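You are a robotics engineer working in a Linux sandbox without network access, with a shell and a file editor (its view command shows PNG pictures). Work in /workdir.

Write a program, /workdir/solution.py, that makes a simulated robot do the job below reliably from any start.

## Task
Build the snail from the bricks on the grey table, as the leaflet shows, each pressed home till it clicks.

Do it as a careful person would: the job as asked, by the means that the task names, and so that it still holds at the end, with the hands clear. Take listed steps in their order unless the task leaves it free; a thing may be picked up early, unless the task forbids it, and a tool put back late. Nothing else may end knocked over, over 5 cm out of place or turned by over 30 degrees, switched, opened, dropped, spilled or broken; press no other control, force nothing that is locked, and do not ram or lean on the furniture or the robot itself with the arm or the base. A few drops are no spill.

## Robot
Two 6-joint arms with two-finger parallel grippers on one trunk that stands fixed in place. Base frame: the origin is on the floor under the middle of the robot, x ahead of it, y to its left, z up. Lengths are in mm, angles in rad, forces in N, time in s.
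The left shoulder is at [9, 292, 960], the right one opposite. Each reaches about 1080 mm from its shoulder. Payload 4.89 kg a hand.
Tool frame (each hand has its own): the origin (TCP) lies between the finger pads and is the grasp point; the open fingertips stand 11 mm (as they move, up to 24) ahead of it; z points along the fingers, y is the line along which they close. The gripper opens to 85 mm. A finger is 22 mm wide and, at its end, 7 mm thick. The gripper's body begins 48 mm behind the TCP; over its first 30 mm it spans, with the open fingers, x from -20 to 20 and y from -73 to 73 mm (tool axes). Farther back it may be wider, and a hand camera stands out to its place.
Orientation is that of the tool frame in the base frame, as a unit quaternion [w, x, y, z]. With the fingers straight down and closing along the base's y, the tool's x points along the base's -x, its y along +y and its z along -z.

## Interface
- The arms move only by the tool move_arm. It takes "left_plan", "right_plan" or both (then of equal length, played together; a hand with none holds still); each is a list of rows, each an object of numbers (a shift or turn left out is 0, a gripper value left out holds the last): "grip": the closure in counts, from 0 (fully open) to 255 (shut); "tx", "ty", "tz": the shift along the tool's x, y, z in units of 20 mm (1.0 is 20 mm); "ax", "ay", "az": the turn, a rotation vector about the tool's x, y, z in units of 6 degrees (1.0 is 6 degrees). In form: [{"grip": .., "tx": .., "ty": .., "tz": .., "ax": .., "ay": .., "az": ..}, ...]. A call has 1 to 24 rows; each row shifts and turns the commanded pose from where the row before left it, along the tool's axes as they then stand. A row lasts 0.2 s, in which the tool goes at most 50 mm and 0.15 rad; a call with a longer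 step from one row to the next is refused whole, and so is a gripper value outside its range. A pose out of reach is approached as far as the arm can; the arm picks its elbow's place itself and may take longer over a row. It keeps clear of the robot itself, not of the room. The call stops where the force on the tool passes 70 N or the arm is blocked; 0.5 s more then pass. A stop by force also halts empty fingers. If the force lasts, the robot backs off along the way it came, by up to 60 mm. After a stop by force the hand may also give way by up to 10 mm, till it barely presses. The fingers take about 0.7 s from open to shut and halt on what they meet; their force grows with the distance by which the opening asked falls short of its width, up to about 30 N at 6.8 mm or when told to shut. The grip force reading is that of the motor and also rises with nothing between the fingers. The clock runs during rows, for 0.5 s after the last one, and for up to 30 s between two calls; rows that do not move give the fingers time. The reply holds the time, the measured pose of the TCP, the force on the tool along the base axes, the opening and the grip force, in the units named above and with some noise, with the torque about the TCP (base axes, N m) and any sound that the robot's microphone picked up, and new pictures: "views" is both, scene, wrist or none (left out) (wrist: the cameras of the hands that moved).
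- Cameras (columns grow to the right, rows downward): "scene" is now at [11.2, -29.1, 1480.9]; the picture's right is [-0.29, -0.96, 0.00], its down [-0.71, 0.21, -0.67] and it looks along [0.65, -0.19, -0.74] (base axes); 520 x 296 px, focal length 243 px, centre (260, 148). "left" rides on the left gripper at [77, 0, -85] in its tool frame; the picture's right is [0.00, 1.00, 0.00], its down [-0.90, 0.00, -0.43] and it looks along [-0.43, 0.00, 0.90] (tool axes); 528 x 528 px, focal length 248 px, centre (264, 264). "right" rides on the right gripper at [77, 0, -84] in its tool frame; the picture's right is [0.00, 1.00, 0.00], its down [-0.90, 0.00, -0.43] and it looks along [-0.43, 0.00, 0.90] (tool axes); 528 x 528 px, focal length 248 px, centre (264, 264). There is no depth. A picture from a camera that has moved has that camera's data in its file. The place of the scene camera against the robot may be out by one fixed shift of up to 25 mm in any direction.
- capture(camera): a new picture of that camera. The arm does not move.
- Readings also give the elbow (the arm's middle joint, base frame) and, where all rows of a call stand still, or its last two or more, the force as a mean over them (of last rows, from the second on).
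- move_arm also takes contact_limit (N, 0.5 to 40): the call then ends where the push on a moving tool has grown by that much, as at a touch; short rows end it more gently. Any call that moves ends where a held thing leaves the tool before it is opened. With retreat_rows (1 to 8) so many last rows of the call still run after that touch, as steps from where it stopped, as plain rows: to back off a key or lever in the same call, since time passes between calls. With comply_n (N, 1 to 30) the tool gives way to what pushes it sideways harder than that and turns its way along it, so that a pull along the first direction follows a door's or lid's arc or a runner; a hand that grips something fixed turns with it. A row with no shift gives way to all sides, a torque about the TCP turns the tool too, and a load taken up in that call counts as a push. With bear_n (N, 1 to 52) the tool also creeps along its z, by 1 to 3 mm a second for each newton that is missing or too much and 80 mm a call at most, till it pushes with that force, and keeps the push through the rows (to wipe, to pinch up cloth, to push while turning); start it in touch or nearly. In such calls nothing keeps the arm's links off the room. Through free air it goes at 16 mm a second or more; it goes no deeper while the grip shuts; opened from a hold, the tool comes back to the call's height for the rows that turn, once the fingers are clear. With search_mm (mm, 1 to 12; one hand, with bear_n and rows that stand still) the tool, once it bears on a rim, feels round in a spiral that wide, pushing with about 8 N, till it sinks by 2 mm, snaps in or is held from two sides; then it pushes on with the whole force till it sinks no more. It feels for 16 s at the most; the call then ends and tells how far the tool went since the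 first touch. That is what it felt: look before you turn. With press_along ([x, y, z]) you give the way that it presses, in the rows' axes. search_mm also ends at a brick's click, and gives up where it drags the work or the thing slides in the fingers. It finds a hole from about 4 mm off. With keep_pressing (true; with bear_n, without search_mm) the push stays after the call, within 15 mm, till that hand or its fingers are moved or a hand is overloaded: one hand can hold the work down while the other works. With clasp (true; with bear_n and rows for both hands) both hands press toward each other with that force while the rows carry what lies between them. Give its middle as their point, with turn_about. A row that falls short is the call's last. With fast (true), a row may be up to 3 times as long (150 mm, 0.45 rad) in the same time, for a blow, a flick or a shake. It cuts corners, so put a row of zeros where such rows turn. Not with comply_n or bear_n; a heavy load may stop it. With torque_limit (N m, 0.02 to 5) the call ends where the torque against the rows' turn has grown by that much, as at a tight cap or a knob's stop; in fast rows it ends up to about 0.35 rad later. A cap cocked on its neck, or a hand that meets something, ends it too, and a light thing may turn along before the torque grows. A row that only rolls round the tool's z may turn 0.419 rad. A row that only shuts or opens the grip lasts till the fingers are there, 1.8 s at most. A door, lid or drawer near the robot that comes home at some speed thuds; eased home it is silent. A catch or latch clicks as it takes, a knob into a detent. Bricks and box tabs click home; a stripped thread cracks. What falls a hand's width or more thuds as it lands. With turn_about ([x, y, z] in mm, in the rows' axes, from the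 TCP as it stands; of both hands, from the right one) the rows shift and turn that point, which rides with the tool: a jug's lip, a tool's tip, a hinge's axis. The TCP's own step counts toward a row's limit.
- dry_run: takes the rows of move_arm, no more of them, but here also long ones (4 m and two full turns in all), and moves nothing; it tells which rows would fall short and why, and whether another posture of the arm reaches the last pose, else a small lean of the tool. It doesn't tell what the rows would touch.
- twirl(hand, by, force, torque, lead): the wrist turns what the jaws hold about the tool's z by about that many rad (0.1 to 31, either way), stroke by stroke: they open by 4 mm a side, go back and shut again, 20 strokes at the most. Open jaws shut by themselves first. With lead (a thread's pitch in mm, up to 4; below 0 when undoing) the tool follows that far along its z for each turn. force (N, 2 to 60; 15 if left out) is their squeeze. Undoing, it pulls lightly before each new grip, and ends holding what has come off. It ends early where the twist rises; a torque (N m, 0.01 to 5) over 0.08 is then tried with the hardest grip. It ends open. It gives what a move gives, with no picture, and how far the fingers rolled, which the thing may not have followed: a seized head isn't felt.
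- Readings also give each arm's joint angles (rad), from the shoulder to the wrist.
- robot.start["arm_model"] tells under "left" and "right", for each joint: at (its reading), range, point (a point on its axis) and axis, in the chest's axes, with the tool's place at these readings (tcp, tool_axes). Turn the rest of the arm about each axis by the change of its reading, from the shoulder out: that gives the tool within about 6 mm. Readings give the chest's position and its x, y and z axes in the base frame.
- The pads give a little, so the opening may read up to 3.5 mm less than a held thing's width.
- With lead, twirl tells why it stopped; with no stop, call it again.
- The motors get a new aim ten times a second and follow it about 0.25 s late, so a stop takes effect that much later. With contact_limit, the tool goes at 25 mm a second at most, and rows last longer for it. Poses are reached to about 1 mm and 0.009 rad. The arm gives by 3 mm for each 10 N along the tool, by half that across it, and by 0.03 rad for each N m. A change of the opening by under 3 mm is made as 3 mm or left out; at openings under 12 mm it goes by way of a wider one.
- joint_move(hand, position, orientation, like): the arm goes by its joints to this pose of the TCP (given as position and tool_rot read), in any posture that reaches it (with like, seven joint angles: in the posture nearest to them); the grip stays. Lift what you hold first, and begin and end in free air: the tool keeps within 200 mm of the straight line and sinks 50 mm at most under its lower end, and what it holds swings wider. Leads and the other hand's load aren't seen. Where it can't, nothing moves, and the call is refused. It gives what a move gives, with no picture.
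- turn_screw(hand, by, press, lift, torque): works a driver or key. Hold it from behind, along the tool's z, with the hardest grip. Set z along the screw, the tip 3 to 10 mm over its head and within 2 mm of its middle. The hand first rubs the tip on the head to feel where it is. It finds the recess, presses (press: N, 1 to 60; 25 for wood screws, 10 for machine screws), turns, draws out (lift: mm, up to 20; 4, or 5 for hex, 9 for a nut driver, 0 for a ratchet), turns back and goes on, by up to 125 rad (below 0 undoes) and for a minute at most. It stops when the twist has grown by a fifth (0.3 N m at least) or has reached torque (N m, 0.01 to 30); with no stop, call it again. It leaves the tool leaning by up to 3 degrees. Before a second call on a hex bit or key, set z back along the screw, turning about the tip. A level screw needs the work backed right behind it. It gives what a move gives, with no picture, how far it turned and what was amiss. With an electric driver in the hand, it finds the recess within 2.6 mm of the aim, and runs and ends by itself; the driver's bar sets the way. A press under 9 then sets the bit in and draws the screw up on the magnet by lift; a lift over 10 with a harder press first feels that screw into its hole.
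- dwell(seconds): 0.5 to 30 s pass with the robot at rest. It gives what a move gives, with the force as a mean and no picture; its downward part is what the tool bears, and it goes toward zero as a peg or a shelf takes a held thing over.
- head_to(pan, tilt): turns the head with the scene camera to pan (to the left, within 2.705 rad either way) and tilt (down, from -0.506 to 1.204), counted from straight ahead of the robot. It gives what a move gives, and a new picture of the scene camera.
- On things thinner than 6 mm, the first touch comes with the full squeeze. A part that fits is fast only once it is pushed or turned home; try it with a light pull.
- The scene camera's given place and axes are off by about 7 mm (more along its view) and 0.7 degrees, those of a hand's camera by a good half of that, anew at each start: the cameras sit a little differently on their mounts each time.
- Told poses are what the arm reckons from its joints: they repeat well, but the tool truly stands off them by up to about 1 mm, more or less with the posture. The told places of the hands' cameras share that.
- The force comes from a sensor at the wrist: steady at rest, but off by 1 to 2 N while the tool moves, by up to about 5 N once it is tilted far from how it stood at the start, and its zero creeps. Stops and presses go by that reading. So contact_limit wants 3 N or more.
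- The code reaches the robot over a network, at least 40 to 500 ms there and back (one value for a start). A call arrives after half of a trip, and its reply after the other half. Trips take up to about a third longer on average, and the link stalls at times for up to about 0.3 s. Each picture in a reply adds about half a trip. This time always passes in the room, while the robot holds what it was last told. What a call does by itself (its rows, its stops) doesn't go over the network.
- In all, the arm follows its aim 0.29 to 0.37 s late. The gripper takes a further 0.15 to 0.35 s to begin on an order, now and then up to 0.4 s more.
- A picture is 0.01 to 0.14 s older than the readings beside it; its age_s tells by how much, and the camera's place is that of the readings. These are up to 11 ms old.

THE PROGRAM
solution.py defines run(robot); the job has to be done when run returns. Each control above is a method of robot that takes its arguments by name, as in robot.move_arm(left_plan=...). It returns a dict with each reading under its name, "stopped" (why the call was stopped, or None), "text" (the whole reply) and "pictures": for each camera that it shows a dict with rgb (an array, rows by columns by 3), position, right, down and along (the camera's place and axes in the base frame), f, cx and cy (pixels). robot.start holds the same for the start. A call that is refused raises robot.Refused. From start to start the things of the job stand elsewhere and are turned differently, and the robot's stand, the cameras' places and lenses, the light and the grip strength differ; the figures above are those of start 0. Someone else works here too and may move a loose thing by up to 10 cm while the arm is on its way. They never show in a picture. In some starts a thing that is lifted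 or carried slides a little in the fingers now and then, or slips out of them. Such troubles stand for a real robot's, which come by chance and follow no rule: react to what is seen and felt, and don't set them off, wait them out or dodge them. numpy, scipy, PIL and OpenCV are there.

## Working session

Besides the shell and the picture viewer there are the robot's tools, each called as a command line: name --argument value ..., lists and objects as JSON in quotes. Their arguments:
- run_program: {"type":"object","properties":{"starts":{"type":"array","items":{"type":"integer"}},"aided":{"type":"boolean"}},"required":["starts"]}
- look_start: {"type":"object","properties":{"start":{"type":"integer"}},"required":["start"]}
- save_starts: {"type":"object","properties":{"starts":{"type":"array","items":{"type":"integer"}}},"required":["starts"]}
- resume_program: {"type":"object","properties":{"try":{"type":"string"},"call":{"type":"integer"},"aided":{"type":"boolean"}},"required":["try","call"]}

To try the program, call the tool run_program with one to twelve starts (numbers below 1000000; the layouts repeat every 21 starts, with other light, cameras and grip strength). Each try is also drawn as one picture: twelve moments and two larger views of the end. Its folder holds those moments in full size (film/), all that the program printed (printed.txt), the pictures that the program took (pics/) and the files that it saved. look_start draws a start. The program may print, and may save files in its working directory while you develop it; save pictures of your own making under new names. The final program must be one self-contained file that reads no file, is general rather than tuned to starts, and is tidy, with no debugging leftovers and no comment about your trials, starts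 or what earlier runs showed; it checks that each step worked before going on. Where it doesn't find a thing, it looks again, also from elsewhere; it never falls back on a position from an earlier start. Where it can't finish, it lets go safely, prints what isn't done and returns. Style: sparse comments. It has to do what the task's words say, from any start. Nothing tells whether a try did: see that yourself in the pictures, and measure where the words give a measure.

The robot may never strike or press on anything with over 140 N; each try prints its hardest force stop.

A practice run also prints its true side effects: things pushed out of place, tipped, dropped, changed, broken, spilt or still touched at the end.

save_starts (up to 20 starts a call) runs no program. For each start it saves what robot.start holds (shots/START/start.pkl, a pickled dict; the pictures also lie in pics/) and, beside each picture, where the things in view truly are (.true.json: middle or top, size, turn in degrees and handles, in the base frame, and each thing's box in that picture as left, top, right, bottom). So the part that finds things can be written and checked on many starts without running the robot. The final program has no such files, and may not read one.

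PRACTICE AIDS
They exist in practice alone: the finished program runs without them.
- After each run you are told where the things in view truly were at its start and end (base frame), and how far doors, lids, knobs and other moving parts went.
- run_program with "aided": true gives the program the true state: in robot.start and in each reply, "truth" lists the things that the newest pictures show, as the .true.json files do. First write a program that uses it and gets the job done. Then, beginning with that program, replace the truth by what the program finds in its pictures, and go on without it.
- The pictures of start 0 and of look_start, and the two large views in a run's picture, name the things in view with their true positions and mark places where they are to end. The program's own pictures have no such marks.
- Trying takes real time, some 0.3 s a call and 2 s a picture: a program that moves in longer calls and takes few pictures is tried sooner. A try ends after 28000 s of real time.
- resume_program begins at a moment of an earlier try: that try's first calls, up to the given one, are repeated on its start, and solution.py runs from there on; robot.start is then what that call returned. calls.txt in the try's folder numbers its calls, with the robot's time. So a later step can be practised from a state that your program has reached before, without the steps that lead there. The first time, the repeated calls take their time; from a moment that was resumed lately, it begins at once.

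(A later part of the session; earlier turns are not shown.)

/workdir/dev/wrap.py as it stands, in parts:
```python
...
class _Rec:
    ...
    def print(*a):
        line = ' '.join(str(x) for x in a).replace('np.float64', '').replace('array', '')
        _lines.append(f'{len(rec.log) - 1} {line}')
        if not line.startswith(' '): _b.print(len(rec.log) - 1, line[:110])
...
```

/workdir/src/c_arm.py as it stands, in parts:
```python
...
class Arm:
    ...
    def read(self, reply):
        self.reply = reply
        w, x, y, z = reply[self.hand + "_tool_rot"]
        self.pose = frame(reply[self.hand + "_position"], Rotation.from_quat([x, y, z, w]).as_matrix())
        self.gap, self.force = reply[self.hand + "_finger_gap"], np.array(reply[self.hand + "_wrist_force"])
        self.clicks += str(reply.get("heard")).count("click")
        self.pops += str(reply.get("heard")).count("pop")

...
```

```bash
cd /workdir && cat src/e_hand.py && cat dev/ed.py dev/wrap.py dev/e9.py dev/e8.py
```

```text
# ---------------------------------------------------------------- moving and looking

class Worker:
    """The working arm: it moves round what stands on the table, and looks."""

    def __init__(self, robot, hand):
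        self.arm, self.table = Arm(robot, hand), Table()
        self.mount, self.camera = np.eye(4), inv(self.arm.pose) @ told_camera(robot.start["pictures"][hand])
        self.held = self.hold = None

    def slack(self, poses, gap, skip=(), load=None):
        """The least clearance of hand, load and arm over the poses; far below zero if one is out of reach."""
        balls = []
        for T in poses:
            chain, spare, spin = self.arm.posture(T)
            if spare < 3 or abs(spin) > self.arm.spin_range - 0.06:
                return -1e3
            balls.append(np.vstack([chain[0] - 30 * T[:3, 2], *np.linspace(chain[:-1], chain[1:], 4),
                                    np.linspace(chain[2], chain[3], 9)]))
        points = hand_points(round(gap))
        if load is not None:
            points = np.vstack([points, load])
        return min(self.table.clearance(np.array(balls), 45, skip),
                   self.table.clearance(np.array([apply(T, points) for T in poses]), 0, skip))

    def route(self, goal, gap):
        """Poses of a clear way to the goal, as low and as straight as may be."""
        arm, start = self.arm, self.arm.aim
        load = apply(self.hold, np.vstack([self.held.shape.edge, self.held.shape.outline])) if self.held else None
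        ends = self.slack([start], gap, load=load), self.slack([goal], gap, load=load)
        if ends[1] < 0:
            return None
        margin = min(14, min(ends) - 0.5)
        low, high = sorted((start[2, 3], goal[2, 3]))
        ways = itertools.product((high, high + 30, high + 70, high + 130, high + 220), (0, 50, 110, 200))
        for height, back in [(low, 0), *sorted(ways, key=sum)]:
            tops = [raised(T, max(height - T[2, 3], 0)) for T in (start, goal)]
            inner = [frame(unit((arm.base - T[:3, 3]) * (1, 1, 0)) * back) @ T for T in tops]
            for corners in ([start, tops[0], *inner, tops[1], goal], [start, *inner, goal])[:1 + (back > 0)]:
                legs = [arm.between(A, B, 40) for A, B in zip(corners, corners[1:]) if not np.allclose(A, B)]
                poses = [T for leg in legs for T in leg + leg[-1:]][:-1] or [goal]
                fine = [T for A, B in zip(corners, corners[1:]) for T in arm.between(A, B, 20, 0.15)]
                if self.slack(fine, gap, load=load) >= margin:
                    return poses
        return None

    def move(self, poses, **options):
        stopped = self.arm.follow(poses, **options)
        if self.held and (self.arm.gap < 20 or "left the tool" in (stopped or "")):
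            self.lose()
        if stopped and "contact_limit" not in options:
            raise Mishap("the arm was stopped: " + stopped)
        return stopped

    def lose(self):
        brick, self.held = self.held, None
        self.table.lost_at = self.arm.pose[:3, 3]
        raise Mishap(f"the {brick.colour} {brick.kind} left the fingers")

    def shift(self, goal, step=45.0, **options):
        return self.move(self.arm.between(self.arm.aim, goal, step), **options)

    def travel(self, goal, gap=None, look=False):
        poses = self.route(goal, max(gap or 0, self.arm.gap))
        if poses is None:
            raise Mishap("no clear way")
        self.move(poses, gap=gap, look=look)

    def view(self):
        """The picture that came with the last move, or a new one."""
        arm = self.arm
        pictures = arm.reply.get("pictures") or {}
        if arm.hand not in pictures:
            pictures = arm.robot.capture(camera=arm.hand)["pictures"]
        view = View(pictures[arm.hand], self.mount, arm.pose, arm.gap)
        self.table.leaflet.mask(view)
        return view

    def see(self):
        view = self.view()
        self.table.update(view, [(self.held.shape, self.arm.pose @ self.hold)] if self.held else [])
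        return view

    def look_at(self, point, distance=215, yaw=None, side=0.0):
        """Takes the camera to where it shows the point well, if there is such a place."""
        arm = self.arm
        spot = self.camera[:3, 3] + distance * unit(np.array([-0.14, side, 1]))
        out = unit((point - arm.base) * (1, 1, 0))
        now, spin = yaw_of(arm.aim @ frame(axes=FINGERS_DOWN)), arm.posture(arm.aim)[2]
        options = []
        for tilt, change in itertools.product((0, 0.25, 0.5, 0.75), np.arange(-6, 6) * np.pi / 6):
            axes = turn(np.cross(out, UP) * tilt) @ tool_pose(0, (now if yaw is None else yaw) + change)[:3, :3]
            T = frame(point - axes @ spot, axes)
            effort = abs(arm.posture(T)[2] - spin) if yaw is None else 2 * abs(change)
            options.append((5 * tilt + effort, T))
        for _, T in sorted(options, key=lambda option: option[0]):
            poses = self.slack([T], 85) > 15 and self.route(T, 85)
            if poses:
                self.move(poses, gap=None if self.held else 85, look=True)
                return True
        return False

    def scout(self, target):
        """Finds the leaflet and the table's height in pairs of pictures from high up."""
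        arm, table = self.arm, self.table
        start, found = arm.pose[:3, 3] + UP * 40, None
        for swing in (0, 0, 0.5, -0.5):
            yaw, views = np.arctan2(*(target - start)[1::-1]) + swing, []
            for side in (-50, 50):
                self.shift(tool_pose(start + heading(yaw + np.pi / 2) * side, yaw, 0.75), look=True)
                views.append(View(arm.reply["pictures"][arm.hand], tool=arm.pose))
            pixels = match_views(*views)
            points, near = triangulate(*views, *pixels)
            points, pixels = points[near], [p[near] for p in pixels]
            sheet = Leaflet.pick(points)
            if sheet.sum() < 25:
                continue
            leaflet = Leaflet(points[sheet], 0)
            front, target = apply(inv(leaflet.face), points)[:, 2], points[sheet].mean(0)
            coloured = sample(cv2.dilate(views[0].colour, np.ones((3, 3))), pixels[0], cv2.INTER_NEAREST) > 0
            heights = points[coloured & (front > 20) & (front < 300), 2]
            if len(heights) >= 5 and (not found or leaflet.printed > table.leaflet.printed):
                table.level, found = np.median(heights) - 14, views
                table.leaflet = Leaflet(points[sheet], table.level)
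                self.sheet_views = views, [p[sheet] for p in pixels]
                if leaflet.printed > 170:
                    break
        if not found:
            raise GiveUp("the leaflet was not found")
        return found

    def spots(self, distance=170):
        """Places all along the table and then beside the leaflet, the nearest to the hand first."""
        for steps, behind in ((np.arange(-3, 4), -140), (np.array([-3, -2, 2, 3]), -10)):
            grid = apply(self.table.leaflet.foot, box(steps * distance, [behind], [0]))
            grid = list(grid[norm(grid - self.arm.base) < 1200])
            while grid:
                yield grid.pop(int(norm(np.array(grid) - self.arm.pose[:3, 3]).argmin()))

    def first_plate(self, views):
        """Finds the plate while the table's height is known only roughly."""
        table = self.table
        for view in views:
            table.leaflet.mask(view)
        guesses = [T[:3, 3] for T in (table.guess_plate(view) for view in views) if T is not None]
        for spot in itertools.chain(guesses[:1], self.spots()):
            for _ in range(2):
                if not self.look_at(spot):
                    break
                view = self.view()
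                guess, fit = table.guess_plate(view), table.fit_plate(view, height=15)
                if fit and len(fit.studs) > 40:
                    table.plate, table.level = fit.T, fit.T[2, 3]
                    table.update(view)
                    return
                if guess is None:
                    break
                spot = guess[:3, 3]
        raise GiveUp("the plate was not found")

    def find_plate(self):
        table = self.table
        for spot in itertools.chain([table.plate[:3, 3]], self.spots()):
            if self.look_at(spot):
                self.see()
                if table.plate_seen:
                    return
        raise GiveUp("the plate was not found")

    def fingers_on_plate(self, drag=(0, 0, 0), doubt=10):
        """Sets the shut fingertips on the plate's studs, where they can also go along the drag."""
        arm, table = self.arm, self.table
        plate, spin, options = table.plate, arm.posture(arm.aim)[2], []
        out = unit((plate[:3, 3] - arm.base) * (1, 1, 0))
        for place, quarter, tilt in itertools.product(box((0, -32, 32, -64, 64), (0, -32, 32), [THICK + STUD]),
                                                      range(4), (0, 0.3, 0.6)):
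            axes = turn(np.cross(out, UP) * tilt) @ tool_pose(0, yaw_of(plate) + quarter * np.pi / 2)[:3, :3]
            T = frame(apply(plate, place) - axes[:, 2] * fingertip(0) + UP * 12 * tilt, axes)
            options.append((norm(place[:2]) / 25 + 15 * tilt + abs(arm.posture(T)[2] - spin), T))
        for _, T in sorted(options, key=lambda option: option[0]):
            over, moved = raised(T, 35), frame(drag) @ raised(T, 8)
            if self.slack([over, raised(T, 8)], 0) > 5 and self.slack([moved], 0, [*table.loose, *table.built]) > 5:
                self.travel(over, gap=0)
                if self.shift(raised(T, -doubt), 1.5, contact_limit=4):
                    return
                self.shift(over)
                raise Mishap("the fingers missed the plate")
        raise GiveUp("the plate is out of reach")

    def touch_plate(self):
        self.fingers_on_plate(doubt=20)
        points = apply(self.arm.pose, hand_points(0))
        self.shift(raised(self.arm.aim, 40))
        return np.r_[points[points[:, 2] < points[:, 2].min() + 1, :2].mean(0), points[:, 2].min()]

    def calibrate(self, touch):
        """Works out how the camera sits on the hand from views of the plate and a touch on its studs."""
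        table, seen, level = self.table, [], touch[2] - STUD - THICK
        facing = np.arctan2(*(table.plate[:3, 3] - self.arm.base)[1::-1])
        for yaw, offset, distance in ((0, -35, 175), (0, 35, 200), (1.5, 0, 180), (-1.5, 0, 180)):
            if self.look_at(apply(table.plate, [offset, 0, 0]), distance, facing + yaw):
                view = self.view()
                fit = table.fit_plate(view, height=5)
                if fit and len(fit.studs) > 25:
                    seen.append((view, fit))
        if len(seen) < 3:
            return False

        def residuals(x):
            for view, _ in seen:
                view.remount(nudge(x[:6]))
            T = flat(x[6], x[7], level, x[8])
            misses = [view.project(apply(T, fit.studs)) - fit.pixels for view, fit in seen]
            return np.r_[np.concatenate(misses).ravel() * 0.5, x[:3] / 4, x[3:6] / 0.005]

        result = least_squares(residuals, np.r_[np.zeros(6), table.plate[:2, 3], yaw_of(table.plate)])
        plate = flat(*result.x[6:8], level, result.x[8])
        missed = (abs(apply(inv(plate), touch)[:2]) > SHAPES["plate"].studs.max(0)[:2] + 4).any()
        if missed or np.std(residuals(result.x)[:-6]) > 0.25:
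            return False
        self.mount, table.level, table.plate, table.loose = nudge(result.x[:6]), level, plate, []
        views, pixels = self.sheet_views
        for view in views:
            view.remount(self.mount)
        table.leaflet = Leaflet(triangulate(*views, *pixels)[0], level)
        for view, _ in seen:
            table.update(view)
        return True

    def examine(self, colour, place):
        """Looks at a stray patch from above and, unless that settles it, from four sides."""
        arm, table = self.arm, self.table
        if not self.look_at(place, 200):
            return
        views = [self.see()]
        near = [p for p, _ in table.strays(views[0], colour) if norm(p - place) < 70]
        if not (near or colour == "white") or colour not in dict(table.missing()):
            return
        place = min(near, key=lambda p: norm(p - place), default=place)
        yaw = yaw_of(arm.aim @ frame(axes=FINGERS_DOWN))
        quarter = np.copysign(np.pi / 2, arm.posture(arm.aim)[2])
        for change, side in ((0, 0.75), (0, -0.75), (quarter, -0.75), (quarter, 0.75)):
            if self.look_at(place + UP * 8, 230, yaw + change, side):
                views.append(self.view())
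        brick = table.identify(views, colour, place)
        if brick:
            table.add(brick)

    def search(self, done, near=None, times=3):
        """Looks along the table, and then again from elsewhere, till done() holds."""
        table = self.table
        rounds = [(220, None, 0.12), (190, 1.3, 0.12), (175, -1.3, 0.35)]
        for distance, yaw, table.spill in rounds[:times]:
            facing = None if yaw is None else yaw_of(table.leaflet.foot) + np.pi / 2 + yaw
            leads, tried = [], []
            for spot in itertools.chain([] if near is None else [near], self.spots()):
                if done():
                    return True
                if self.look_at(np.r_[spot[:2], table.level], distance, facing):
                    view = self.see()
                    leads += [(c, p) for c in dict(table.missing()) for p, _ in table.strays(view, c)]
                if spot is near:
                    self.follow_up([lead for lead in leads if norm(lead[1][:2] - near[:2]) < 130], tried, done)
            self.follow_up(leads, tried, done)
        return done()

    def follow_up(self, leads, tried, done):
        for colour, place in leads:
            fresh = all(c != colour or norm(p - place) > 45 for c, p in tried)
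            if fresh and colour in dict(self.table.missing()) and not done():
                tried.append((colour, place))
                self.examine(colour, place)
def sub(f,a,b,n=1):
    f='/workdir/src/'+{'a':'a_core','b':'b_vision','c':'c_arm','d':'d_table','e':'e_hand','f':'f_build'}[f]+'.py'
    s=open(f).read(); assert s.count(a)>=1,(f,a); open(f,'w').write(s.replace(a,b,n))
def cut(f,a,b,new):
    """replace from the text a up to (not including) the text b"""
    f='/workdir/src/'+{'a':'a_core','b':'b_vision','c':'c_arm','d':'d_table','e':'e_hand','f':'f_build'}[f]+'.py'
    s=open(f).read(); i=s.index(a); j=s.index(b,i+1) if b else len(s); open(f,'w').write(s[:i]+new+s[j:])


import pickle as _pickle, time as _time, builtins as _b
np.set_printoptions(precision=2, suppress=True, linewidth=200)
_lines = []
class _Rec:
    def __init__(self, robot):
        self._r, self.start, self.Refused, self.log, self.truth = robot, robot.start, robot.Refused, [], {}
        self._add('start', {}, robot.start)
    def _add(self, name, kw, r):
        d = dict(r); d.pop('text', None)
        if d.get('pictures'): d['pictures'] = {c: {k: (v if k != 'rgb' else None) for k, v in p.items()} for c, p in d['pictures'].items()}
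        self.log.append((name, kw, d))
    def __getattr__(self, name):
        def f(**kw):
            r = getattr(self._r, name)(**kw); self._add(name, kw, r); return r
        return f
_run = run
def run(robot):
    global print
    rec = _Rec(robot)
    def print(*a):
        line = ' '.join(str(x) for x in a).replace('np.float64', '').replace('array', '')
        _lines.append(f'{len(rec.log) - 1} {line}')
        if not line.startswith(' '): _b.print(len(rec.log) - 1, line[:110])
    try: _run(rec)
    except GiveUp as e: print("GIVEUP", e)
    finally:
        _pickle.dump(rec.log, open('log.pkl', 'wb')); open('full.txt', 'w').write('\n'.join(_lines) + '\n')

_move = Builder.move
def _weak(B, poses, **o):
    if o.get('contact_limit') == 14 and len(B.table.built) >= 5: o['contact_limit'] = 5
    return _move(B, poses, **o)
Builder.move = _weak
_build = Builder.build
def _extra(B):
    _build(B); B.arm.pops += 1; B.firm_up(); B.arm.pops -= 1; print('net', B.arm.clicks, B.arm.pops)
Builder.build = _extra

_seat = Builder.seat
def _dropping(B, step):
    t, arm = B.table, B.arm
    if not hasattr(B, 'rng'): B.rng, B.dropped = np.random.default_rng(int(abs(t.plate[0, 3]) * 100)), set()
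    rng, n = B.rng, len(t.built)
    if n in B.dropped or n < 2: return _seat(B, step)
    B.dropped.add(n)
    if n < 10 and rng.random() < 0.45: return _seat(B, step)
    mode = rng.choice(['tilt', 'roll', 'plate', 'edge', 'struct', 'struct'])
    spots = B.free_spots(B.held)
    for k in range(300):
        yaw = rng.uniform(-3, 3); p = spots[rng.integers(len(spots))]; h = 60 + 19 * max(s.layer for s in t.built)
        if mode == 'tilt': T = tool_pose(p + UP * 55, yaw, rng.choice([-1, 1]) * 1.03)
        if mode == 'roll': T = tool_pose(p + UP * 70, yaw, 0, rng.choice([-1, 1]) * 1.0)
        if mode == 'plate': T = tool_pose(apply(t.plate, [rng.uniform(-60, 60), rng.choice([-36, 36]), h + 30]), yaw)
        if mode == 'edge': T = tool_pose(apply(t.plate, [rng.uniform(-60, 60), rng.choice([-50, 50]), h + 30]), yaw)
        if mode == 'struct': T = tool_pose(apply(t.plate, [rng.uniform(-60, 60), rng.uniform(-22, 22), h + 40]), yaw)
        if B.slack([T], 75) > 10 and B.route(T, 75): break
    else: return _seat(B, step)
    B.travel(T); arm.grip(75); print('DROP', mode, step)
    B.lose()
Builder.seat = _dropping
```

```bash
cd /workdir && cat src/d_table.py
```

```text
# ---------------------------------------------------------------- what is where

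class Brick:
    def __init__(self, colour, kind, pose):
        self.colour, self.kind, self.shape, self.pose = colour, kind, SHAPES[kind], pose
        self.seen = None

    @property
    def middle(self):
        return apply(self.pose, self.shape.middle)

    @property
    def upright(self):
        return self.pose[2, 2] > 0.995


class Table:
    """The things on the table, kept up to date from the pictures."""

    def __init__(self):
        self.level = self.leaflet = self.plate = None
        self.built, self.loose, self.ground = [], [], []
        self.plate_seen, self.spill, self.lost_at = False, 0.12, None

    def structure(self):
        return [(part.shape, self.plate @ part.pose) for part in self.built]

    def missing(self):
        wanted = [step[:2] for step in SNAIL[len(self.built):]]
        for brick in self.loose:
            if (brick.colour, brick.kind) in wanted:
                wanted.remove((brick.colour, brick.kind))
        return wanted

    def footprint(self, view):
        """A level frame in the middle of what the view shows well."""
        ahead = view.pose[:3, 2] / max(-view.pose[2, 2], 0.5) * (view.eye[2] - self.level)
        return frame([*(view.eye + ahead * 0.6)[:2], self.level])

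    def guess_plate(self, view):
        """The pose whose outline takes in the most green and the least grey."""
        plane, cells = self.footprint(view), np.arange(-360, 361, 3.0)
        points = apply(plane, box(cells, cells, [THICK + 1])).reshape(len(cells), len(cells), 3)
        worth = np.choose(view.colour, [-1.0 if c == "white" else float(c == "green") for c in COLOURS]) * view.free
        worth = sample(worth.astype(np.float32), view.project(points)) * 9
        worth[(points - view.eye) @ view.pose[:3, 2] < 30] = 0
        half = SHAPES["plate"].size[:2] / 2

        def within(T, places):
            return np.clip((half - abs(apply(inv(T), places)[..., :2])).min(-1) / 3 + 0.5, 0, 1)

        known = -np.inf if self.plate is None else (worth * within(self.plate, points)).sum()
        best, pose = max(known + 700, 2500), self.plate
        if worth.clip(min=0).sum() > best:
            patch = box(cells[88:-88], cells[88:-88], [0]).reshape(65, 65, 3)
            for yaw in np.arange(0, np.pi, 0.06):
                score = cv2.filter2D(worth, -1, within(flat(0, 0, 0, yaw), patch), borderType=cv2.BORDER_CONSTANT)
                if score.max() > best:
                    best, place = score.max(), points[np.unravel_index(score.argmax(), score.shape)]
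                    before = 0 if self.plate is None else yaw_of(self.plate)
                    pose = flat(*place[:2], self.level, before + wrap(yaw - before, np.pi))
        return pose

    def fit_plate(self, view, blockers=(), height=0.4):
        T = self.guess_plate(view)
        if T is None:
            return None
        reaches = (3, 1.5, 1) if T is self.plate and height < 1 else (6, 4, 2, 1)
        fit = Fit([view], SHAPES["plate"], frame([*T[:2, 3], self.level], T[:3, :3]), (5, 5, height, 1e-5, 1e-5, 0.1),
                  blockers, reaches, parts=[(part.shape, part.pose) for part in self.built])
        enough = 14 if T is not self.plate else 2 if fit.edge_share > 0.6 else 6
        return fit if fit.sound and len(fit.studs) >= enough else None

    def judge(self, view, mask, brick):
        """Fits the brick to the view; returns how much of it is in view and how well it agrees."""
        colour = COLOURS.index(brick.colour)
        seen, fill, _ = overlap(view, brick.shape, brick.pose, colour, mask)
        if seen < 0.5 or fill < 0.4:
            return brick.pose, seen, 0.0
        start = flat(*brick.pose[:3, 3], 0)
        fit = Fit([view], brick.shape, brick.pose, (5, 5, 1e-3, 1e-5, 1e-5, 0.15), axes=start)
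        seen, fill, spill = overlap(view, brick.shape, fit.T, colour, mask)
        studs = fit.stud_share if fit.due and brick.upright else fit.edge_share
        return fit.T, seen, (2 * studs + fit.edge_share + fill) / 4 - spill / 2

    def stud_guesses(self, view, mask, wanted):
        """Upright bricks that pairs of studs hint at."""
        plane = self.footprint(view) @ frame(UP * (HIGH + STUD))
        xy = StudMap(view, plane, (240, 240), 0.5).studs()
        studs = apply(plane, np.c_[xy, np.zeros(len(xy))])
        if len(studs) < 2:
            return
        studs = studs[(sample(mask, view.project(studs), cv2.INTER_NEAREST) > 0) & view.shows(studs)]
        for i, j in np.argwhere(abs(cdist(studs, studs) - PITCH) < 1.3):
            across = studs[j] - studs[i]
            between = studs[i] + across * [[0.25], [0.5], [0.75]]
            colours = sample(view.colour, view.project(between), cv2.INTER_NEAREST)
            pair = flat(*between[1, :2], self.level, np.arctan2(-across[0], across[1]))
            for colour, kind in wanted:
                if COLOURS.index(colour) == colours.max():
                    T = pair @ frame([-SHAPES[kind].studs[0, 0], 0, 0])
                    if (cdist(apply(T, SHAPES[kind].studs), studs).min(1) < 2.5).mean() > 0.7:
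                        yield Brick(colour, kind, T)

    def accept(self, view, mask, guesses):
        """Takes the best of the guesses in, as far as they stand the test and keep out of each other."""
        ranked = []
        for brick in guesses:
            seen, fill, spill = overlap(view, brick.shape, brick.pose, COLOURS.index(brick.colour), mask)
            apart = self.plate is None or outside(SHAPES["plate"].planes,
                                                  apply(inv(self.plate) @ brick.pose, brick.shape.edge)).min() > -2.5
            if seen > 0.85 and fill > 0.6 and spill < self.spill and self.sharp(view, brick.middle) and apart:
                ranked.append((fill - spill, brick))
        taken = []
        for _, brick in sorted(ranked, key=lambda entry: -entry[0]):
            if all(norm(brick.middle - other.middle) > 28 for other in taken):
                brick.pose, _, agreement = self.judge(view, mask, brick)
                if agreement > 0.8:
                    brick.seen = view
                    taken.append(brick)
                    self.add(brick)

    def add(self, brick):
        self.loose = [other for other in self.loose if norm(other.middle - brick.middle) > 22]
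        twins = [other for other in self.loose if (other.colour, other.kind) == (brick.colour, brick.kind)]
        if twins and (brick.colour, brick.kind) not in self.missing():
            self.loose.remove(min(twins, key=lambda other: norm(other.middle - brick.middle)))
        self.loose.append(brick)
        self.ground.append(brick.middle[:2])

    @staticmethod
    def sharp(view, point):
        sight = view.eye - point
        return norm(sight) < 340 and unit(sight)[2] > 0.45

    def update(self, view, held=()):
        """Brings the plate and the loose bricks up to date; held lists shapes that are in neither."""
        fit = self.fit_plate(view, [*held, *((brick.shape, brick.pose) for brick in self.loose)])
        self.plate_seen = fit is not None
        if fit:
            self.plate = flat(*fit.T[:3, 3], yaw_of(fit.T))
            self.ground.extend(apply(self.plate, box((-60, 60), (-30, 30), [0]))[:, :2])
        mask = view.free.copy()
        for shape, T in [*held, *self.structure()]:
            view.paint(mask, apply(T, shape.outline), 0)
        rest = mask.copy()
        for brick in list(self.loose):
            if self.sharp(view, brick.middle):
                pose, seen, agreement = self.judge(view, mask, brick)
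                brick.seen = view if agreement > 0.75 else None
                if brick.seen:
                    brick.pose = pose
                    view.paint(rest, apply(pose, brick.shape.outline), 0)
                elif seen > 0.85:
                    self.loose.remove(brick)
        wanted = sorted({step[:2] for step in SNAIL[len(self.built):]})
        self.accept(view, mask, self.stud_guesses(view, rest, wanted))

    def resting_place(self, view, pixel):
        """Where the middle of a brick that shows at the pixel would lie, on the snail or beside it."""
        points = np.array([view.on_level(pixel, self.level + z) for z in range(100, 11, -4)])
        borne = np.arange(len(points)) == len(points) - 1
        for shape, T in self.structure():
            borne |= outside(shape.bounds, apply(inv(T), points - UP * 10)) < 0
        return points[borne.argmax()]

    def strays(self, view, colour, crisp=0.06):
        """Patches of the colour that no known brick accounts for: their places and outlines."""
        known = np.zeros_like(view.free)
        for brick, T in [(b, b.pose) for b in self.loose] + [(part, self.plate @ part.pose) for part in self.built]:
            if colour in (brick.colour, "white") and (T[:3, 3] - view.eye) @ view.pose[:3, 2] > 60:
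                view.paint(known, apply(T, brick.shape.outline), 1)
        mask = view.pixels_of(colour) * (1 - cv2.dilate(known, np.ones((3, 3))))
        mask = cv2.morphologyEx(mask, cv2.MORPH_OPEN, np.ones((2, 2) if colour == "white" else (5, 5)))
        count, labels = cv2.connectedComponents(cv2.dilate(mask, np.ones((5, 5))))
        found = []
        for k in np.nonzero(np.bincount((labels * mask).ravel(), minlength=count)[1:] > 40)[0] + 1:
            outline = cv2.convexHull(cv2.findNonZero(np.uint8(labels * mask == k)))[:, 0]
            middle, sides, _ = cv2.minAreaRect(outline)
            place = self.resting_place(view, middle)
            narrow, wide = np.sort(sides) * ((place - view.eye) @ view.pose[:3, 2]) / view.f
            behind = apply(inv(self.leaflet.foot), place)[1]
            if (narrow > 12 and 20 < wide < 130 and -330 < behind < Leaflet.DEPTH and self.sharp(view, place)
                    and (colour != "white" or view.crispness(outline) > crisp)):
                found.append((place, outline))
        return found

    def guess_poses(self, views, colour, shape, place):
        """Poses in any attitude, those whose outlines best match the stray patches in the views first."""
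        patches = []
        for view in views:
            near = [(norm(view.project(p) - view.project(place)), outline) for p, outline in
                    self.strays(view, colour, 0.03)]
            if near and min(near, key=lambda entry: entry[0])[0] < 70:
                patches.append((view, min(near, key=lambda entry: entry[0])[1]))
        if len(patches) < 2:
            return []
        ring = np.array([heading(a)[:2] for a in np.arange(16) * np.pi / 8])
        tilts = [turn(heading(a) * tilt) for tilt in np.arange(7) * np.pi / 6
                 for a in np.linspace(0, 2 * np.pi, max(round(14 * np.sin(tilt)), 1), endpoint=False)]
        axes = np.array([tilt @ turn(UP * a) for tilt in tilts for a in np.arange(0, shape.symmetry - 0.1, np.pi / 8)])
        points = place + (shape.outline - shape.middle) @ axes.transpose(0, 2, 1)
        shifts = np.zeros((len(axes), 3))
        for _ in range(3):
            misses = np.hstack([(outline @ ring.T).max(0) - (view.project(points + shifts[:, None]) @ ring.T).max(1)
                                for view, outline in patches])
            at = place + shifts.mean(0)
            rates = np.vstack([ring @ (view.project(at + np.eye(3)) - view.project(at)).T for view, _ in patches])
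            shifts += misses @ np.linalg.pinv(rates).T
        order = np.argsort(np.log1p((misses / 2) ** 2).sum(1))
        return [frame(place + shifts[k] - axes[k] @ shape.middle, axes[k]) for k in order]

    def identify(self, views, colour, place):
        """The missing brick of the colour that lies near the place in whatever attitude, if there is one."""
        blockers, best, brick = [*self.structure(), *((b.shape, b.pose) for b in self.loose)], 0.75, None
        for kind in {kind for c, kind in self.missing() if c == colour}:
            shape = SHAPES[kind]
            poses = self.guess_poses(views, colour, shape, place)
            resting = [T for T in poses[14:] if colour == "white" and abs(wrap(T[2, 2], 1)) < 0.05]
            for T in poses[:14] + resting:
                gap = apply(T, shape.outline)[:, 2].min() - self.level
                on_plate = outside(SHAPES["plate"].planes, apply(inv(self.plate), [*T[:2, 3], self.level + 3])) < 25
                T = raised(T, -gap) if gap < 0 or (gap < 14 and not on_plate) else T
                fit = Fit(views, shape, T, (6, 6, 4, 0.3, 0.3, 0.3), blockers, (7, 5, 3, 2, 1.7),
                          frame(apply(T, shape.middle)))
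                sunk = self.level - apply(fit.T, shape.outline)[:, 2].min()
                agreement = fit.edge_share + (len(fit.studs) - fit.due / 2) / (2 * fit.due + 6) - max(sunk - 2, 0) / 10
                if agreement > best:
                    best, brick = agreement, Brick(colour, kind, fit.T)

        def studs_seen(T):
            found = [find_studs(view, brick.shape, T, blockers, 2) for view in views]
            return sum(len(studs) - 0.6 * due for studs, _, due in found)

        if brick and brick.kind != "slope":
            ends = np.eye(4), frame(UP * HIGH, turn((np.pi, 0, 0)))
            spins = np.arange(6 if brick.kind == "round" else 1) * np.pi / 12
            brick.pose = max((brick.pose @ end @ flat(0, 0, 0, a) for end in ends for a in spins), key=studs_seen)
        print("   identify", colour, round(best, 2), brick and (brick.kind, brick.middle, brick.pose[2, 2].round(2)))  #DEV
        return brick

    def clearance(self, points, radius=0.0, skip=()):
        """How far balls round the points keep from the table top and from everything on and behind it."""
        points = points.reshape(-1, 3)
        least = min(points[:, 2].min() - self.level, outside(self.leaflet.planes, points).min() - 4,
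                    outside(self.leaflet.wall, points).min() - 8)
        low = points[points[:, 2] < self.level + 120 + radius]
        things = [(brick.shape, brick.pose) for brick in self.loose if brick not in skip]
        if self.plate is not None:
            things += [(part.shape, self.plate @ part.pose) for part in self.built if part not in skip]
            things.append((SHAPES["plate"], self.plate))
        for shape, T in things:
            near = low[norm(low[:, :2] - T[:2, 3]) < shape.size[0] + 40 + radius]
            if len(near):
                least = min(least, outside(shape.bounds, apply(inv(T), near)).min())
        return least - radius

    def inland(self, points):
        """How far places lie within the part of the table where things were seen to stand."""
        return -outside(ConvexHull(np.array(self.ground)).equations, points[:, :2])
```

```bash
cd /workdir && ls runs | tail -30; grep -h -A9 "take blue slope" runs/018_start48/full.txt | head -40; echo ----; grep -h -A14 "take blue slope" runs/018_start23/full.txt | head -60; cat dev/replay.py
```

```text
015_start26
015_start28
015_start29
015_start30
015_start31
015_start32
015_start33
015_start34
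016_start1
016_start12
016_start22
016_start23
016_start25
016_start32
017_start12
017_start23
017_start35
017_start36
018_start23
018_start42
018_start43
018_start44
018_start45
018_start48
018_start56
018_start57
018_start58
018_start59
018_start60
018_start61
151  take blue slope 363.9
158    hold [ 0.49  0.73 -1.3 ] [ 0.45 -0.64 -1.7 ]
160    hold [ 1.73  0.37 -2.08] [ 0.36 -0.86 -1.11]
161    hover (([0.01, 0.49, 6.4 ]), (0.53))
162    press False (([0.04, 0.23, 1.88]), (0.28)) [-0.3, 0.5, 1.8]
162    measure False True (([0.  , 0.1 , 1.64]), (0.14))
166    top False 3.4 [-0.8, 0.6, 4.8]
167 hard top False 2.2 [9.1, 7.0, 50.6]
168 again: the arm was stopped: stopped in row 1 (right hand): the force on the tool passed its limit at 94 N (the readings are from after the stop); the commanded pose is now the measured one
181  take blue slope 442.3
187    hold [ 0.62  0.55 -1.72] [ 0.02 -0.4  -0.14]
189 again: the brick met something on its way down
207  take blue slope 505.6
213    hold [ 1.71 -0.03 -1.87] [-0.1  -0.59  0.2 ]
215 again: the brick met something on its way down
233  take blue slope 564.9
239    hold [ 0.67  0.47 -1.74] [ 0.39 -0.87 -1.44]
241 again: the brick met something on its way down
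259  take blue slope 625.0
265    hold [ 0.96  0.31 -1.51] [ 0.24 -0.68 -0.93]
267 again: the brick met something on its way down
285  take blue slope 685.6
291    hold [ 1.49  0.75 -1.81] [ 0.03 -0.29 -0.57]
293 again: the brick met something on its way down
311  take blue slope 746.0
317    hold [ 1.43  0.69 -1.61] [-0.19 -0.98 -0.1 ]
319 again: the brick met something on its way down
337  take blue slope 808.3
343    hold [ 1.5   0.52 -1.81] [ 0.13 -0.48 -0.5 ]
345 again: the brick met something on its way down
363  take blue slope 871.2
369 again: the blue slope left the fingers
377    identify blue 0.96 ('slope', ([ 597.87, -164.09,  746.13]), (-0.76))
387 relocate blue slope -0.76 pitch -0.0 0.0 left -0.76 31
391 again: the fingers met something
404 relocate blue slope -0.76 pitch -0.28 -0.28 left -0.76 31
421    identify blue 0.95 ('slope', ([ 591.84, -148.92,  746.08]), (-0.75))
431 relocate blue slope -0.75 pitch -0.7 0.98 left 0.74 31
454  take blue slope 1129.7
461    hold [ 1.63  0.85 -5.39] [ 0.19  0.56 -0.2 ]
----
146  take blue slope 285.6
152    hold [ 2.06 -0.99 -1.22] [ 0.1  -0.04  0.24]
154    hold [ 1.17 -0.05 -1.64] [0.07 0.17 0.03]
158    hover (([-0.  , -0.37,  6.95]), (0.37))
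159    press False (([-0.19, -0.44,  2.25]), (0.48)) [0.4, 0.6, 1.1]
159    measure False True (([-0.35, -0.54,  2.12]), (0.73))
163    top False 3.6 [0.9, 1.0, 5.2]
165    measure False True (([1.57, 0.01, 3.83]), (2.14))
168    hold [ 0.64 -0.21 -0.8 ] [ 0.06 -0.79  0.13]
170    hover (([ 0.33, -0.31,  6.55]), (0.49))
171    press False (([-0.04, -0.32,  3.75]), (0.4)) [1.0, 0.7, 0.0]
171    measure False True (([-1.18, -0.82,  2.55]), (1.55))
172    wiggle False 3.2 (([ 1.9 , -0.49,  2.6 ]), (2.04))
176    top False 4.2 [0.5, 1.0, 5.5]
178    measure False True (([1.  , 0.97, 4.16]), (5.24))
--
201  take blue slope 384.3
207    hold [-0.59  1.42 -0.03] [-0.04 -0.5   0.07]
209    hold [-0.25 -0.55 -0.17] [-0.03  0.05 -0.13]
210    hover (([-0.11, -0.24,  7.41]), (0.33))
211    press True (([ 0.28,  0.09, -0.08]), (0.32)) [0.2, 0.3, 0.1]
212    measure True True (([-0.1 ,  0.08, -0.  ]), (0.14))
213  take white round 409.3
219    hold [ 0.65  0.25 -0.74] [-0.09  0.25 -0.52]
221    hold [ 0.39  0.23 -0.25] [-0.15 -0.6   0.2 ]
222    hover (([0.31, 0.25, 6.08]), (0.44))
223    press True (([-0.36,  0.45, -0.12]), (0.59)) [0.5, 0.3, 0.2]
224    measure True True (([ 0.11, -0.01,  0.  ]), (0.14))
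226 the snail is built
"""python dev/replay.py RUN [stop_call]: replays the try's own solution.py (or CUR=1: the current one) on its replies."""
import sys, os, pickle, glob, cv2, numpy as np
sys.path[:0]=['/workdir','/workdir/dev']
class End(Exception): pass
def loadlog(run):
    a,_,b=str(run).partition(":"); d=glob.glob(f"/workdir/runs/{int(a):03d}_start{b or chr(42)}")[0]; log=pickle.load(open(d+'/log.pkl','rb'))
    files={c:sorted(glob.glob(f'{d}/pics/*_{c}.png'),key=lambda f:int(os.path.basename(f).split('_')[0])) for c in('left','right','scene')}
    for n,k,r in log:
        for c,p in (r.get('pictures') or {}).items(): p['file']=files[c].pop(0)
    return d,log
def rgb(r):
    for p in (r.get('pictures') or {}).values():
        if p['rgb'] is None: p['rgb']=cv2.imread(p['file'])[:,:,::-1].copy()
    return r
class Robot:
    class Refused(Exception): pass
    def __init__(s,log,stop=10**9): s.log,s.k,s.stop=log,0,stop; s.start=rgb(log[0][2])
    def __getattr__(s,name):
        def f(**kw):
            s.k+=1
            if s.k>=len(s.log) or s.k>s.stop: raise End()
            n,k,r=s.log[s.k]
            if n!=name or set(k)!=set(kw): print('DIVERGED at',s.k,n,name); raise End()
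            return rgb(r)
        return f
def play(run,stop=10**9,cur=False,patch=None):
    d,log=loadlog(run); src=open('/workdir/solution.py' if cur else d+'/solution.py').read().split('import pickle as _pickle')[0]
    G={}; exec(compile(src,'sol','exec'),G); np.set_printoptions(precision=2,suppress=True,linewidth=200)
    init=G['Builder'].__init__
    def i2(self,*a): init(self,*a); G['B']=self
    G['Builder'].__init__=i2; G['rob']=Robot(log,stop)
    if patch: patch(G)
    try: G['run'](G['rob'])
    except End: pass
    except Exception as e: print('EXC',repr(e))
    return G
def calls(run,a=0,b=10**9):
    d,log=loadlog(run)
    for i,(n,k,r) in list(enumerate(log))[a:b]:
        if n=='start': continue
        h='left' if 'left_plan' in k else 'right'; rows=k.get(h+'_plan',[]); o={x:y for x,y in k.items() if 'plan' not in x and x!='views'}
        g=[x['grip'] for x in rows if 'grip' in x]
        print(i,n[:4],len(rows),*(['g',g[0]] if g else []),*o.values(),r.get(h+'_position'),r.get(h+'_finger_gap'),r.get(h+'_wrist_force'),r.get('heard') or '',(r.get('stopped') or '')[20:70],'PIC' if r.get('pictures') else '')
def pics(run,ks,out='/workdir/pics/m1.png',cols=3,scale=1,crop=None):
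    from mont import mont
    d,log=loadlog(run); ims=[cv2.imread(list(log[k][2]['pictures'].values())[-1]['file']) for k in ks]
    if crop: ims=[i[crop[1]:crop[3],crop[0]:crop[2]] for i in ims]
    mont(ims,out,cols,scale,[str(k) for k in ks])
def draw(v,fits,c=None,half=80,k=4):
    im=v.rgb[:,:,::-1].astype(np.uint8).copy(); im[v.free==0,2]+=40
    im=cv2.resize(im,None,fx=k,fy=k,interpolation=cv2.INTER_CUBIC)
    P=lambda p:tuple(((np.array(p)+0.5)*k-0.5).round().astype(int).tolist())
    for f in fits:
        pts,nr,px,st,e,s=f.dbg
        for p,q,s_ in zip(v.project(pts@f.T[:3,:3].T+f.T[:3,3]),px,st):
            cv2.circle(im,P(p),1,(255,255,0),-1)
            if s_: cv2.circle(im,P(q),1,(0,0,255),-1)
        for p in f.pixels: cv2.circle(im,P(p),2,(0,255,255),-1)
    if c is None: return im
    a=np.clip(np.array(P(c))-half*k,0,528*k-2*half*k); return im[a[1]:a[1]+2*half*k,a[0]:a[0]+2*half*k]
def spy(G):
    """records every Fit in G['fits'] as (call, view, shape name, fit)"""
    G['fits']=[]; init=G['Fit'].__init__; names={id(s):n for n,s in G['SHAPES'].items()}
    def i2(self,view,shape,*a,**k): init(self,view,shape,*a,**k); G['fits'].append((G['rob'].k,view,names.get(id(shape)),self)); del G['fits'][:-150]
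    G['Fit'].__init__=i2
if __name__=='__main__':
    a=sys.argv
    if a[1]=='calls': calls(a[2],*map(int,a[3:]))
    elif a[1]=='pics': pics(a[2],[int(x) for x in a[3:]])
    else: play(a[1],*map(int,a[2:]),cur=bool(os.environ.get('CUR')))
```

```bash
cd /workdir && for r in runs/01[5-8]_start*; do awk -v r=$r '/ take /{cur=$3" "$4; t=$1} /   press |   top |hard top|squared|wiggle/{ if (cur ~ /slope/) print r, cur, $0}' $r/full.txt; done | cut -c1-170 | grep -v "press True" | head -120
```

```text
runs/015_start23 blue slope 156    press False (([-0.65, -0.04,  2.19]), (0.67))
runs/015_start23 blue slope 160    top False 0.6
runs/015_start23 blue slope 161 hard top False -0.9
runs/015_start23 blue slope 167    top False 0.5
runs/015_start23 blue slope 168 hard top False -0.5
runs/015_start25 blue slope 158    press False (([ 0.11, -0.38,  2.37]), (0.42))
runs/015_start25 blue slope 162    top False -1.6
runs/015_start25 blue slope 163 hard top True -2.4
runs/015_start28 blue slope 174    press False (([ 0.95, -0.12,  3.88]), (1.03))
runs/015_start28 blue slope 175    wiggle True -0.5 (([ 0.87, -1.08, -0.91]), (1.56))
runs/016_start1 blue slope 181    press False (([ 0.03, -0.25,  2.47]), (0.36)) [0.3, -0.7, 0.2]
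runs/016_start1 blue slope 185    top True -0.7 [-1.0, -0.1, 3.3]
runs/016_start1 blue slope 199    press False (([0.15, 0.54, 2.94]), (0.56)) [0.4, -0.4, 0.2]
runs/016_start1 blue slope 203    top True -0.3 [-0.6, -0.6, 3.1]
runs/016_start12 blue slope 202    press False (([-0.45,  0.32,  2.15]), (0.6)) [0.5, -0.7, 1.2]
runs/016_start12 blue slope 206    top False 4.1 [-0.3, 0.6, 4.0]
runs/016_start12 blue slope 213    press False (([0.13, 0.2 , 2.36]), (0.26)) [-0.3, -0.8, 0.8]
runs/016_start12 blue slope 217    top False 4.0 [0.2, -0.8, 3.6]
runs/016_start12 blue slope 224    press False (([-0.6 ,  0.19,  0.12]), (0.72)) [0.6, -0.8, 1.8]
runs/016_start12 blue slope 228    top False 4.2 [-1.1, -0.4, 3.9]
runs/016_start12 blue slope 235    press False (([-0.02, -0.58,  2.8 ]), (0.63)) [0.5, -0.2, 0.1]
runs/016_start12 blue slope 239    top True -0.1 [-0.2, -0.7, 5.3]
runs/016_start12 blue slope 252    press False (([0.51, 0.36, 3.64]), (0.7)) [0.0, -0.1, 1.3]
runs/016_start12 blue slope 253    wiggle False 3.3 (([1.61, 0.15, 2.94]), (1.68))
runs/016_start12 blue slope 257    top False 0.8 [-0.9, -0.8, 5.6]
runs/016_start12 blue slope 258 hard top False 0.2 [7.1, -6.8, 51.4]
runs/016_start12 blue slope 270    top True 0.4 [-0.5, 0.0, 5.7]
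runs/016_start22 blue slope 185    press False (([0.11, 0.13, 2.47]), (0.17)) [0.0, 0.7, -0.3]
runs/016_start22 blue slope 189    top True -0.2 [-1.6, -0.4, 4.5]
runs/016_start22 blue slope 202    press False (([-0.03,  0.4 ,  2.89]), (0.45)) [-0.8, -0.2, 0.0]
runs/016_start22 blue slope 206    top True -0.1 [-0.1, 0.1, 3.4]
runs/016_start23 yellow slope 45    press False (([ 0.13, -0.12, -0.43]), (0.24)) [0.2, 0.5, 0.8]
runs/016_start23 yellow slope 49    top True 0.5 [-0.1, 0.2, 3.8]
runs/016_start23 blue slope 179    press False (([0.34, 0.31, 2.77]), (0.51)) [0.2, 0.4, 0.7]
runs/016_start23 blue slope 183    top False 4.0 [1.1, 0.7, 3.9]
runs/016_start23 blue slope 191    press False (([0.39, 0.17, 2.66]), (0.56)) [0.0, 0.5, -0.2]
runs/016_start23 blue slope 195    top True 0.3 [1.2, -0.9, 3.9]
runs/016_start23 blue slope 208    press False (([0.32, 0.07, 3.23]), (0.35)) [0.3, 0.7, -0.3]
runs/016_start23 blue slope 212    top True 0.3 [-0.2, 0.3, 3.7]
runs/016_start25 blue slope 171    press False (([ 0.08, -0.03,  2.99]), (0.09)) [0.4, 0.1, 0.4]
runs/016_start25 blue slope 175    top True -0.0 [-0.6, 0.7, 4.3]
runs/016_start25 blue slope 191    press False (([ 0.34, -0.01,  4.28]), (0.43)) [1.3, -0.1, 0.4]
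runs/016_start25 blue slope 192    wiggle False 2.8 (([ 0.52, -1.83,  2.24]), (2.11))
runs/016_start25 blue slope 196    top True -0.1 [-0.1, 0.1, 5.1]
runs/016_start32 blue slope 164    press False (([-0.72, -0.28,  2.65]), (0.85)) [-0.6, 0.7, -0.8]
runs/016_start32 blue slope 168    top True 0.1 [0.2, 1.0, 2.5]
runs/016_start32 blue slope 182    press False (([-0.11,  0.32,  3.22]), (0.42)) [-0.1, 0.0, 0.3]
runs/016_start32 blue slope 186    top True 0.2 [-0.5, 0.7, 4.4]
runs/017_start12 blue slope 198    press False (([-0.39,  0.71,  1.47]), (0.84)) [1.0, -0.6, 1.4]
runs/017_start12 blue slope 202    top False 4.0 [0.5, 1.2, 6.4]
runs/017_start12 blue slope 209    press False (([-0.17, -0.07,  1.66]), (0.22)) [0.2, -0.8, 1.2]
runs/017_start12 blue slope 213    top False 4.0 [-0.9, 1.2, 4.7]
runs/017_start12 blue slope 221    press False (([ 0.23, -0.45,  2.37]), (0.51)) [0.1, -0.4, 0.7]
runs/017_start12 blue slope 225    top False 4.2 [-0.7, -0.2, 5.4]
runs/017_start12 blue slope 232    press False (([-0.58,  0.24,  3.22]), (0.74)) [0.1, -0.9, 0.1]
runs/017_start12 blue slope 236    top True -0.1 [-1.0, -0.6, 5.3]
runs/017_start12 blue slope 249    press False (([0.09, 0.13, 3.68]), (0.22)) [-0.8, -1.1, 1.6]
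runs/017_start12 blue slope 250    wiggle False 3.3 (([ 0.64, -1.18,  2.82]), (1.38))
runs/017_start12 blue slope 254    top True 0.3 [0.1, -0.6, 5.4]
runs/017_start35 blue slope 175    press False (([ 0.14, -0.18,  3.3 ]), (0.3)) [0.7, 0.4, 0.6]
runs/017_start35 blue slope 179    top True -0.2 [-1.1, 0.2, 3.8]
runs/017_start35 blue slope 192    press False (([-0.26,  0.06,  3.11]), (0.3)) [0.5, 0.0, 1.4]
runs/017_start35 blue slope 196    top True -0.4 [0.3, -0.1, 3.7]
runs/017_start36 blue slope 194    press False (([0.41, 0.06, 2.96]), (0.44)) [-0.6, 0.2, -0.1]
runs/017_start36 blue slope 198    top True 0.3 [0.3, 0.1, -0.1]
runs/017_start36 blue slope 211    press False (([ 0.16, -0.35,  4.45]), (0.48)) [-0.2, -0.2, 0.6]
runs/017_start36 blue slope 212    wiggle False 2.6 (([ 0.59, -1.51,  2.09]), (1.68))
runs/017_start36 blue slope 216    top True 0.1 [-0.3, 0.2, 0.6]
runs/018_start23 blue slope 159    press False (([-0.19, -0.44,  2.25]), (0.48)) [0.4, 0.6, 1.1]
runs/018_start23 blue slope 163    top False 3.6 [0.9, 1.0, 5.2]
runs/018_start23 blue slope 171    press False (([-0.04, -0.32,  3.75]), (0.4)) [1.0, 0.7, 0.0]
runs/018_start23 blue slope 172    wiggle False 3.2 (([ 1.9 , -0.49,  2.6 ]), (2.04))
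runs/018_start23 blue slope 176    top False 4.2 [0.5, 1.0, 5.5]
runs/018_start23 blue slope 183    press False (([-0.3 , -0.42,  2.44]), (0.63)) [0.8, 0.2, 0.2]
runs/018_start23 blue slope 187    top False 3.2 [0.8, 2.2, 4.8]
runs/018_start23 blue slope 188 hard top False 1.7 [6.9, 11.0, 51.3]
runs/018_start23 blue slope 189 squared False [ 6.1  3.4 49.5]
runs/018_start23 blue slope 197    top False 0.9 [-0.7, -0.3, 5.2]
runs/018_start23 blue slope 198 hard top True -0.7 [-8.9, -0.6, 55.5]
runs/018_start43 blue slope 178    press False (([0.06, 0.23, 4.05]), (0.3)) [0.4, 0.2, 1.0]
runs/018_start43 blue slope 179    wiggle True -0.7 (([ 1.08, -0.65, -1.37]), (1.37))
runs/018_start44 blue slope 155    press False (([0.  , 0.06, 2.07]), (0.07)) [0.0, 0.1, 1.2]
runs/018_start44 blue slope 159    top True -0.3 [-0.8, 0.8, 3.6]
runs/018_start48 blue slope 162    press False (([0.04, 0.23, 1.88]), (0.28)) [-0.3, 0.5, 1.8]
runs/018_start48 blue slope 166    top False 3.4 [-0.8, 0.6, 4.8]
runs/018_start48 blue slope 167 hard top False 2.2 [9.1, 7.0, 50.6]
runs/018_start56 blue slope 175    press False (([-0.06, -0.31,  4.01]), (0.36)) [0.1, 0.7, 1.2]
runs/018_start56 blue slope 176    wiggle True -0.3 (([ 0.81, -0.14, -0.52]), (0.86))
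runs/018_start59 yellow slope 53    press False (([-0.5 , -0.09,  4.49]), (0.52)) [-0.1, 0.2, 1.3]
runs/018_start59 yellow slope 54    wiggle True -0.1 (([ 1.07, -0.32, -0.53]), (1.18))
runs/018_start59 blue slope 167    press False (([0.27, 0.19, 3.67]), (0.35)) [-0.7, 0.2, 0.9]
runs/018_start59 blue slope 168    wiggle True -0.7 (([ 0.77, -0.52, -1.25]), (1.05))
runs/018_start59 blue slope 180    press False (([ 0.17, -0.2 ,  4.55]), (0.29)) [0.0, 0.3, 0.6]
runs/018_start59 blue slope 181    wiggle True -0.1 (([ 1.35, -0.25, -0.58]), (1.4))
```

```bash
cd /workdir && cat > dev/tab.py <<'E'
import sys,glob,re
for d in sorted(sum((glob.glob(f'/workdir/runs/{int(a):03d}_start*') for a in sys.argv[1:]),[])):
    try: L=open(d+'/full.txt').read().splitlines()
    except: continue
    out=[];
    for l in L:
        w=l.split()
        if len(w)<2: continue
        if w[1]=='take': out.append(w[2][0]+w[3][:3]+':')
        elif not out: continue
        elif w[1]=='press': out[-1]+='P' if w[2]=='True' else 'p'
        elif w[1]=='deep': out[-1]+='D' if w[2]=='True' else 'd'
        elif w[1]=='wiggle': out[-1]+='W' if w[2]=='True' else 'w'
        elif w[1]=='top': out[-1]+='T' if w[2]=='True' else 't'
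        elif w[1]=='hard': out[-1]+='H' if w[3]=='True' else 'h'
        elif w[1]=='firm': out[-1]+='/'
        elif w[1]=='again:': out[-1]+='!'
    print(d.split('/')[-1],' '.join(out)[:170], '|', L[-1][:30])
E
python dev/tab.py 15 18
```

```text
015_start21 y2x4:pwT yslo:P y2x3:pT b2x4:pT y2x2:P r2x2:P p2x2:P y2x3:P bslo:P bslo:P wrou:P | 169 the snail is built
015_start22 y2x4:pwtH yslo:P y2x3:pT b2x4:pT y2x2:P r2x2:P p2x2:P y2x3:P bslo:P bslo:P wrou:P | 197 the snail is built
015_start23 y2x4:pT yslo:P y2x3:pT b2x4:pwT y2x2:P r2x2:P p2x2:P y2x3:P bslo:pthth bslo:P wrou:P | 197 the snail is built
015_start25 y2x4:pwtH yslo:P y2x3:pT b2x4:pT y2x2:pT r2x2:P p2x2:! p2x2:P y2x3:P bslo:ptH bslo:P wrou:P | 192 the snail is built
015_start26 y2x4:pwT yslo:P y2x3:pT b2x4:pT y2x2:P r2x2:P p2x2:P y2x3:pW bslo:P bslo:P wrou:P | 176 the snail is built
015_start28 y2x4:pT yslo:P y2x3:pT b2x4:pT y2x2:P r2x2:pW p2x2:P y2x3:P bslo:pW bslo:P wrou:P | 202 the snail is built
015_start29 y2x4:pwT yslo:P y2x3:pT b2x4:pT y2x2:P r2x2:P p2x2:P y2x3:P bslo:P bslo:P wrou:P | 187 the snail is built
015_start30 y2x4:pwT yslo:P y2x3:pT! b2x4:pT y2x2:P r2x2:pW p2x2:P y2x3:P bslo:P bslo:P wrou:P | 188 the snail is built
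015_start31 y2x4:pT yslo:P y2x3:pwpT b2x4:pT y2x2:P r2x2:P p2x2:P y2x3:P bslo:P bslo:P wrou:P | 211 the snail is built
015_start32 y2x4:ptH yslo:P y2x3:pT b2x4:ptH y2x2:P r2x2:P p2x2:P y2x3:P bslo:P bslo:P wrou:P | 177 the snail is built
015_start33 y2x4:pwT yslo:! yslo:P y2x3:pT b2x4:pT y2x2:pW r2x2:P p2x2:P y2x3:pT bslo:! bslo:! bslo:P bslo:P wrou:P | 248 the snail is built
015_start34 y2x4:pwT yslo:P y2x3:pT b2x4:pT y2x2:P r2x2:! r2x2:! r2x2:! r2x2:P p2x2:P y2x3:pT bslo:P bslo:P wrou:P | 240 the snail is built
018_start23 y2x4:pT yslo:P y2x3:pT b2x4:pT y2x2:P r2x2:P p2x2:P y2x3:P bslo:ptpwtpth/tH bslo:P wrou:P | 226 the snail is built
018_start42 y2x4:pwT yslo:P y2x3:pT b2x4:pT y2x2:P r2x2:P p2x2:P y2x3:P bslo:P bslo:P wrou:P | 171 the snail is built
018_start43 y2x4:pwT yslo:P y2x3:pT b2x4:pT y2x2:P r2x2:P p2x2:P y2x3:P bslo:P bslo:pW wrou:P | 194 the snail is built
018_start44 y2x4:pT yslo:P y2x3:pT b2x4:pT y2x2:P r2x2:P p2x2:P y2x3:P bslo:pT bslo:P wrou:P | 187 the snail is built
018_start45 y2x4:pT yslo:P y2x3:pT b2x4:pT y2x2:P r2x2:P p2x2:P y2x3:P bslo:P bslo:P wrou:P | 182 the snail is built
018_start48 y2x4:pwT yslo:P y2x3:pwT b2x4:pT y2x2:P r2x2:P p2x2:P y2x3:P bslo:pth! bslo:! bslo:! bslo:! bslo:! bslo:! bslo:! bslo:! bslo:!! bslo:! bslo:! bslo:! bslo:! bslo:! bslo:!  | 962 not built in: blue slope, 
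018_start56 y2x4:pT yslo:P y2x3:pT b2x4:pT y2x2:P r2x2:P p2x2:pT y2x3:P bslo:pW bslo:P wrou:! wrou:! wrou:P | 223 the snail is built
018_start57 y2x4:pwT yslo:P y2x3:! y2x3:pwT b2x4:pwT y2x2:P r2x2:P p2x2:P y2x3:P bslo:P bslo:P wrou:P | 222 the snail is built
018_start58 y2x4:pT yslo:P y2x3:pwT b2x4:pT y2x2:P r2x2:P p2x2:P y2x3:P bslo:P bslo:P wrou:P | 183 the snail is built
018_start59 y2x4:pwT yslo:pW y2x3:pT b2x4:pwT y2x2:P r2x2:pW p2x2:P y2x3:P bslo:pW bslo:pW wrou:P | 196 the snail is built
018_start60 y2x4:pT yslo:P y2x3:pT b2x4:pT y2x2:P r2x2:P p2x2:! p2x2:P y2x3:P bslo:P bslo:P wrou:P | 201 the snail is built
018_start61 y2x4:pwT yslo:P y2x3:pT b2x4:pT y2x2:P r2x2:P p2x2:P y2x3:P bslo:P bslo:P wrou:P | 201 the snail is built
```

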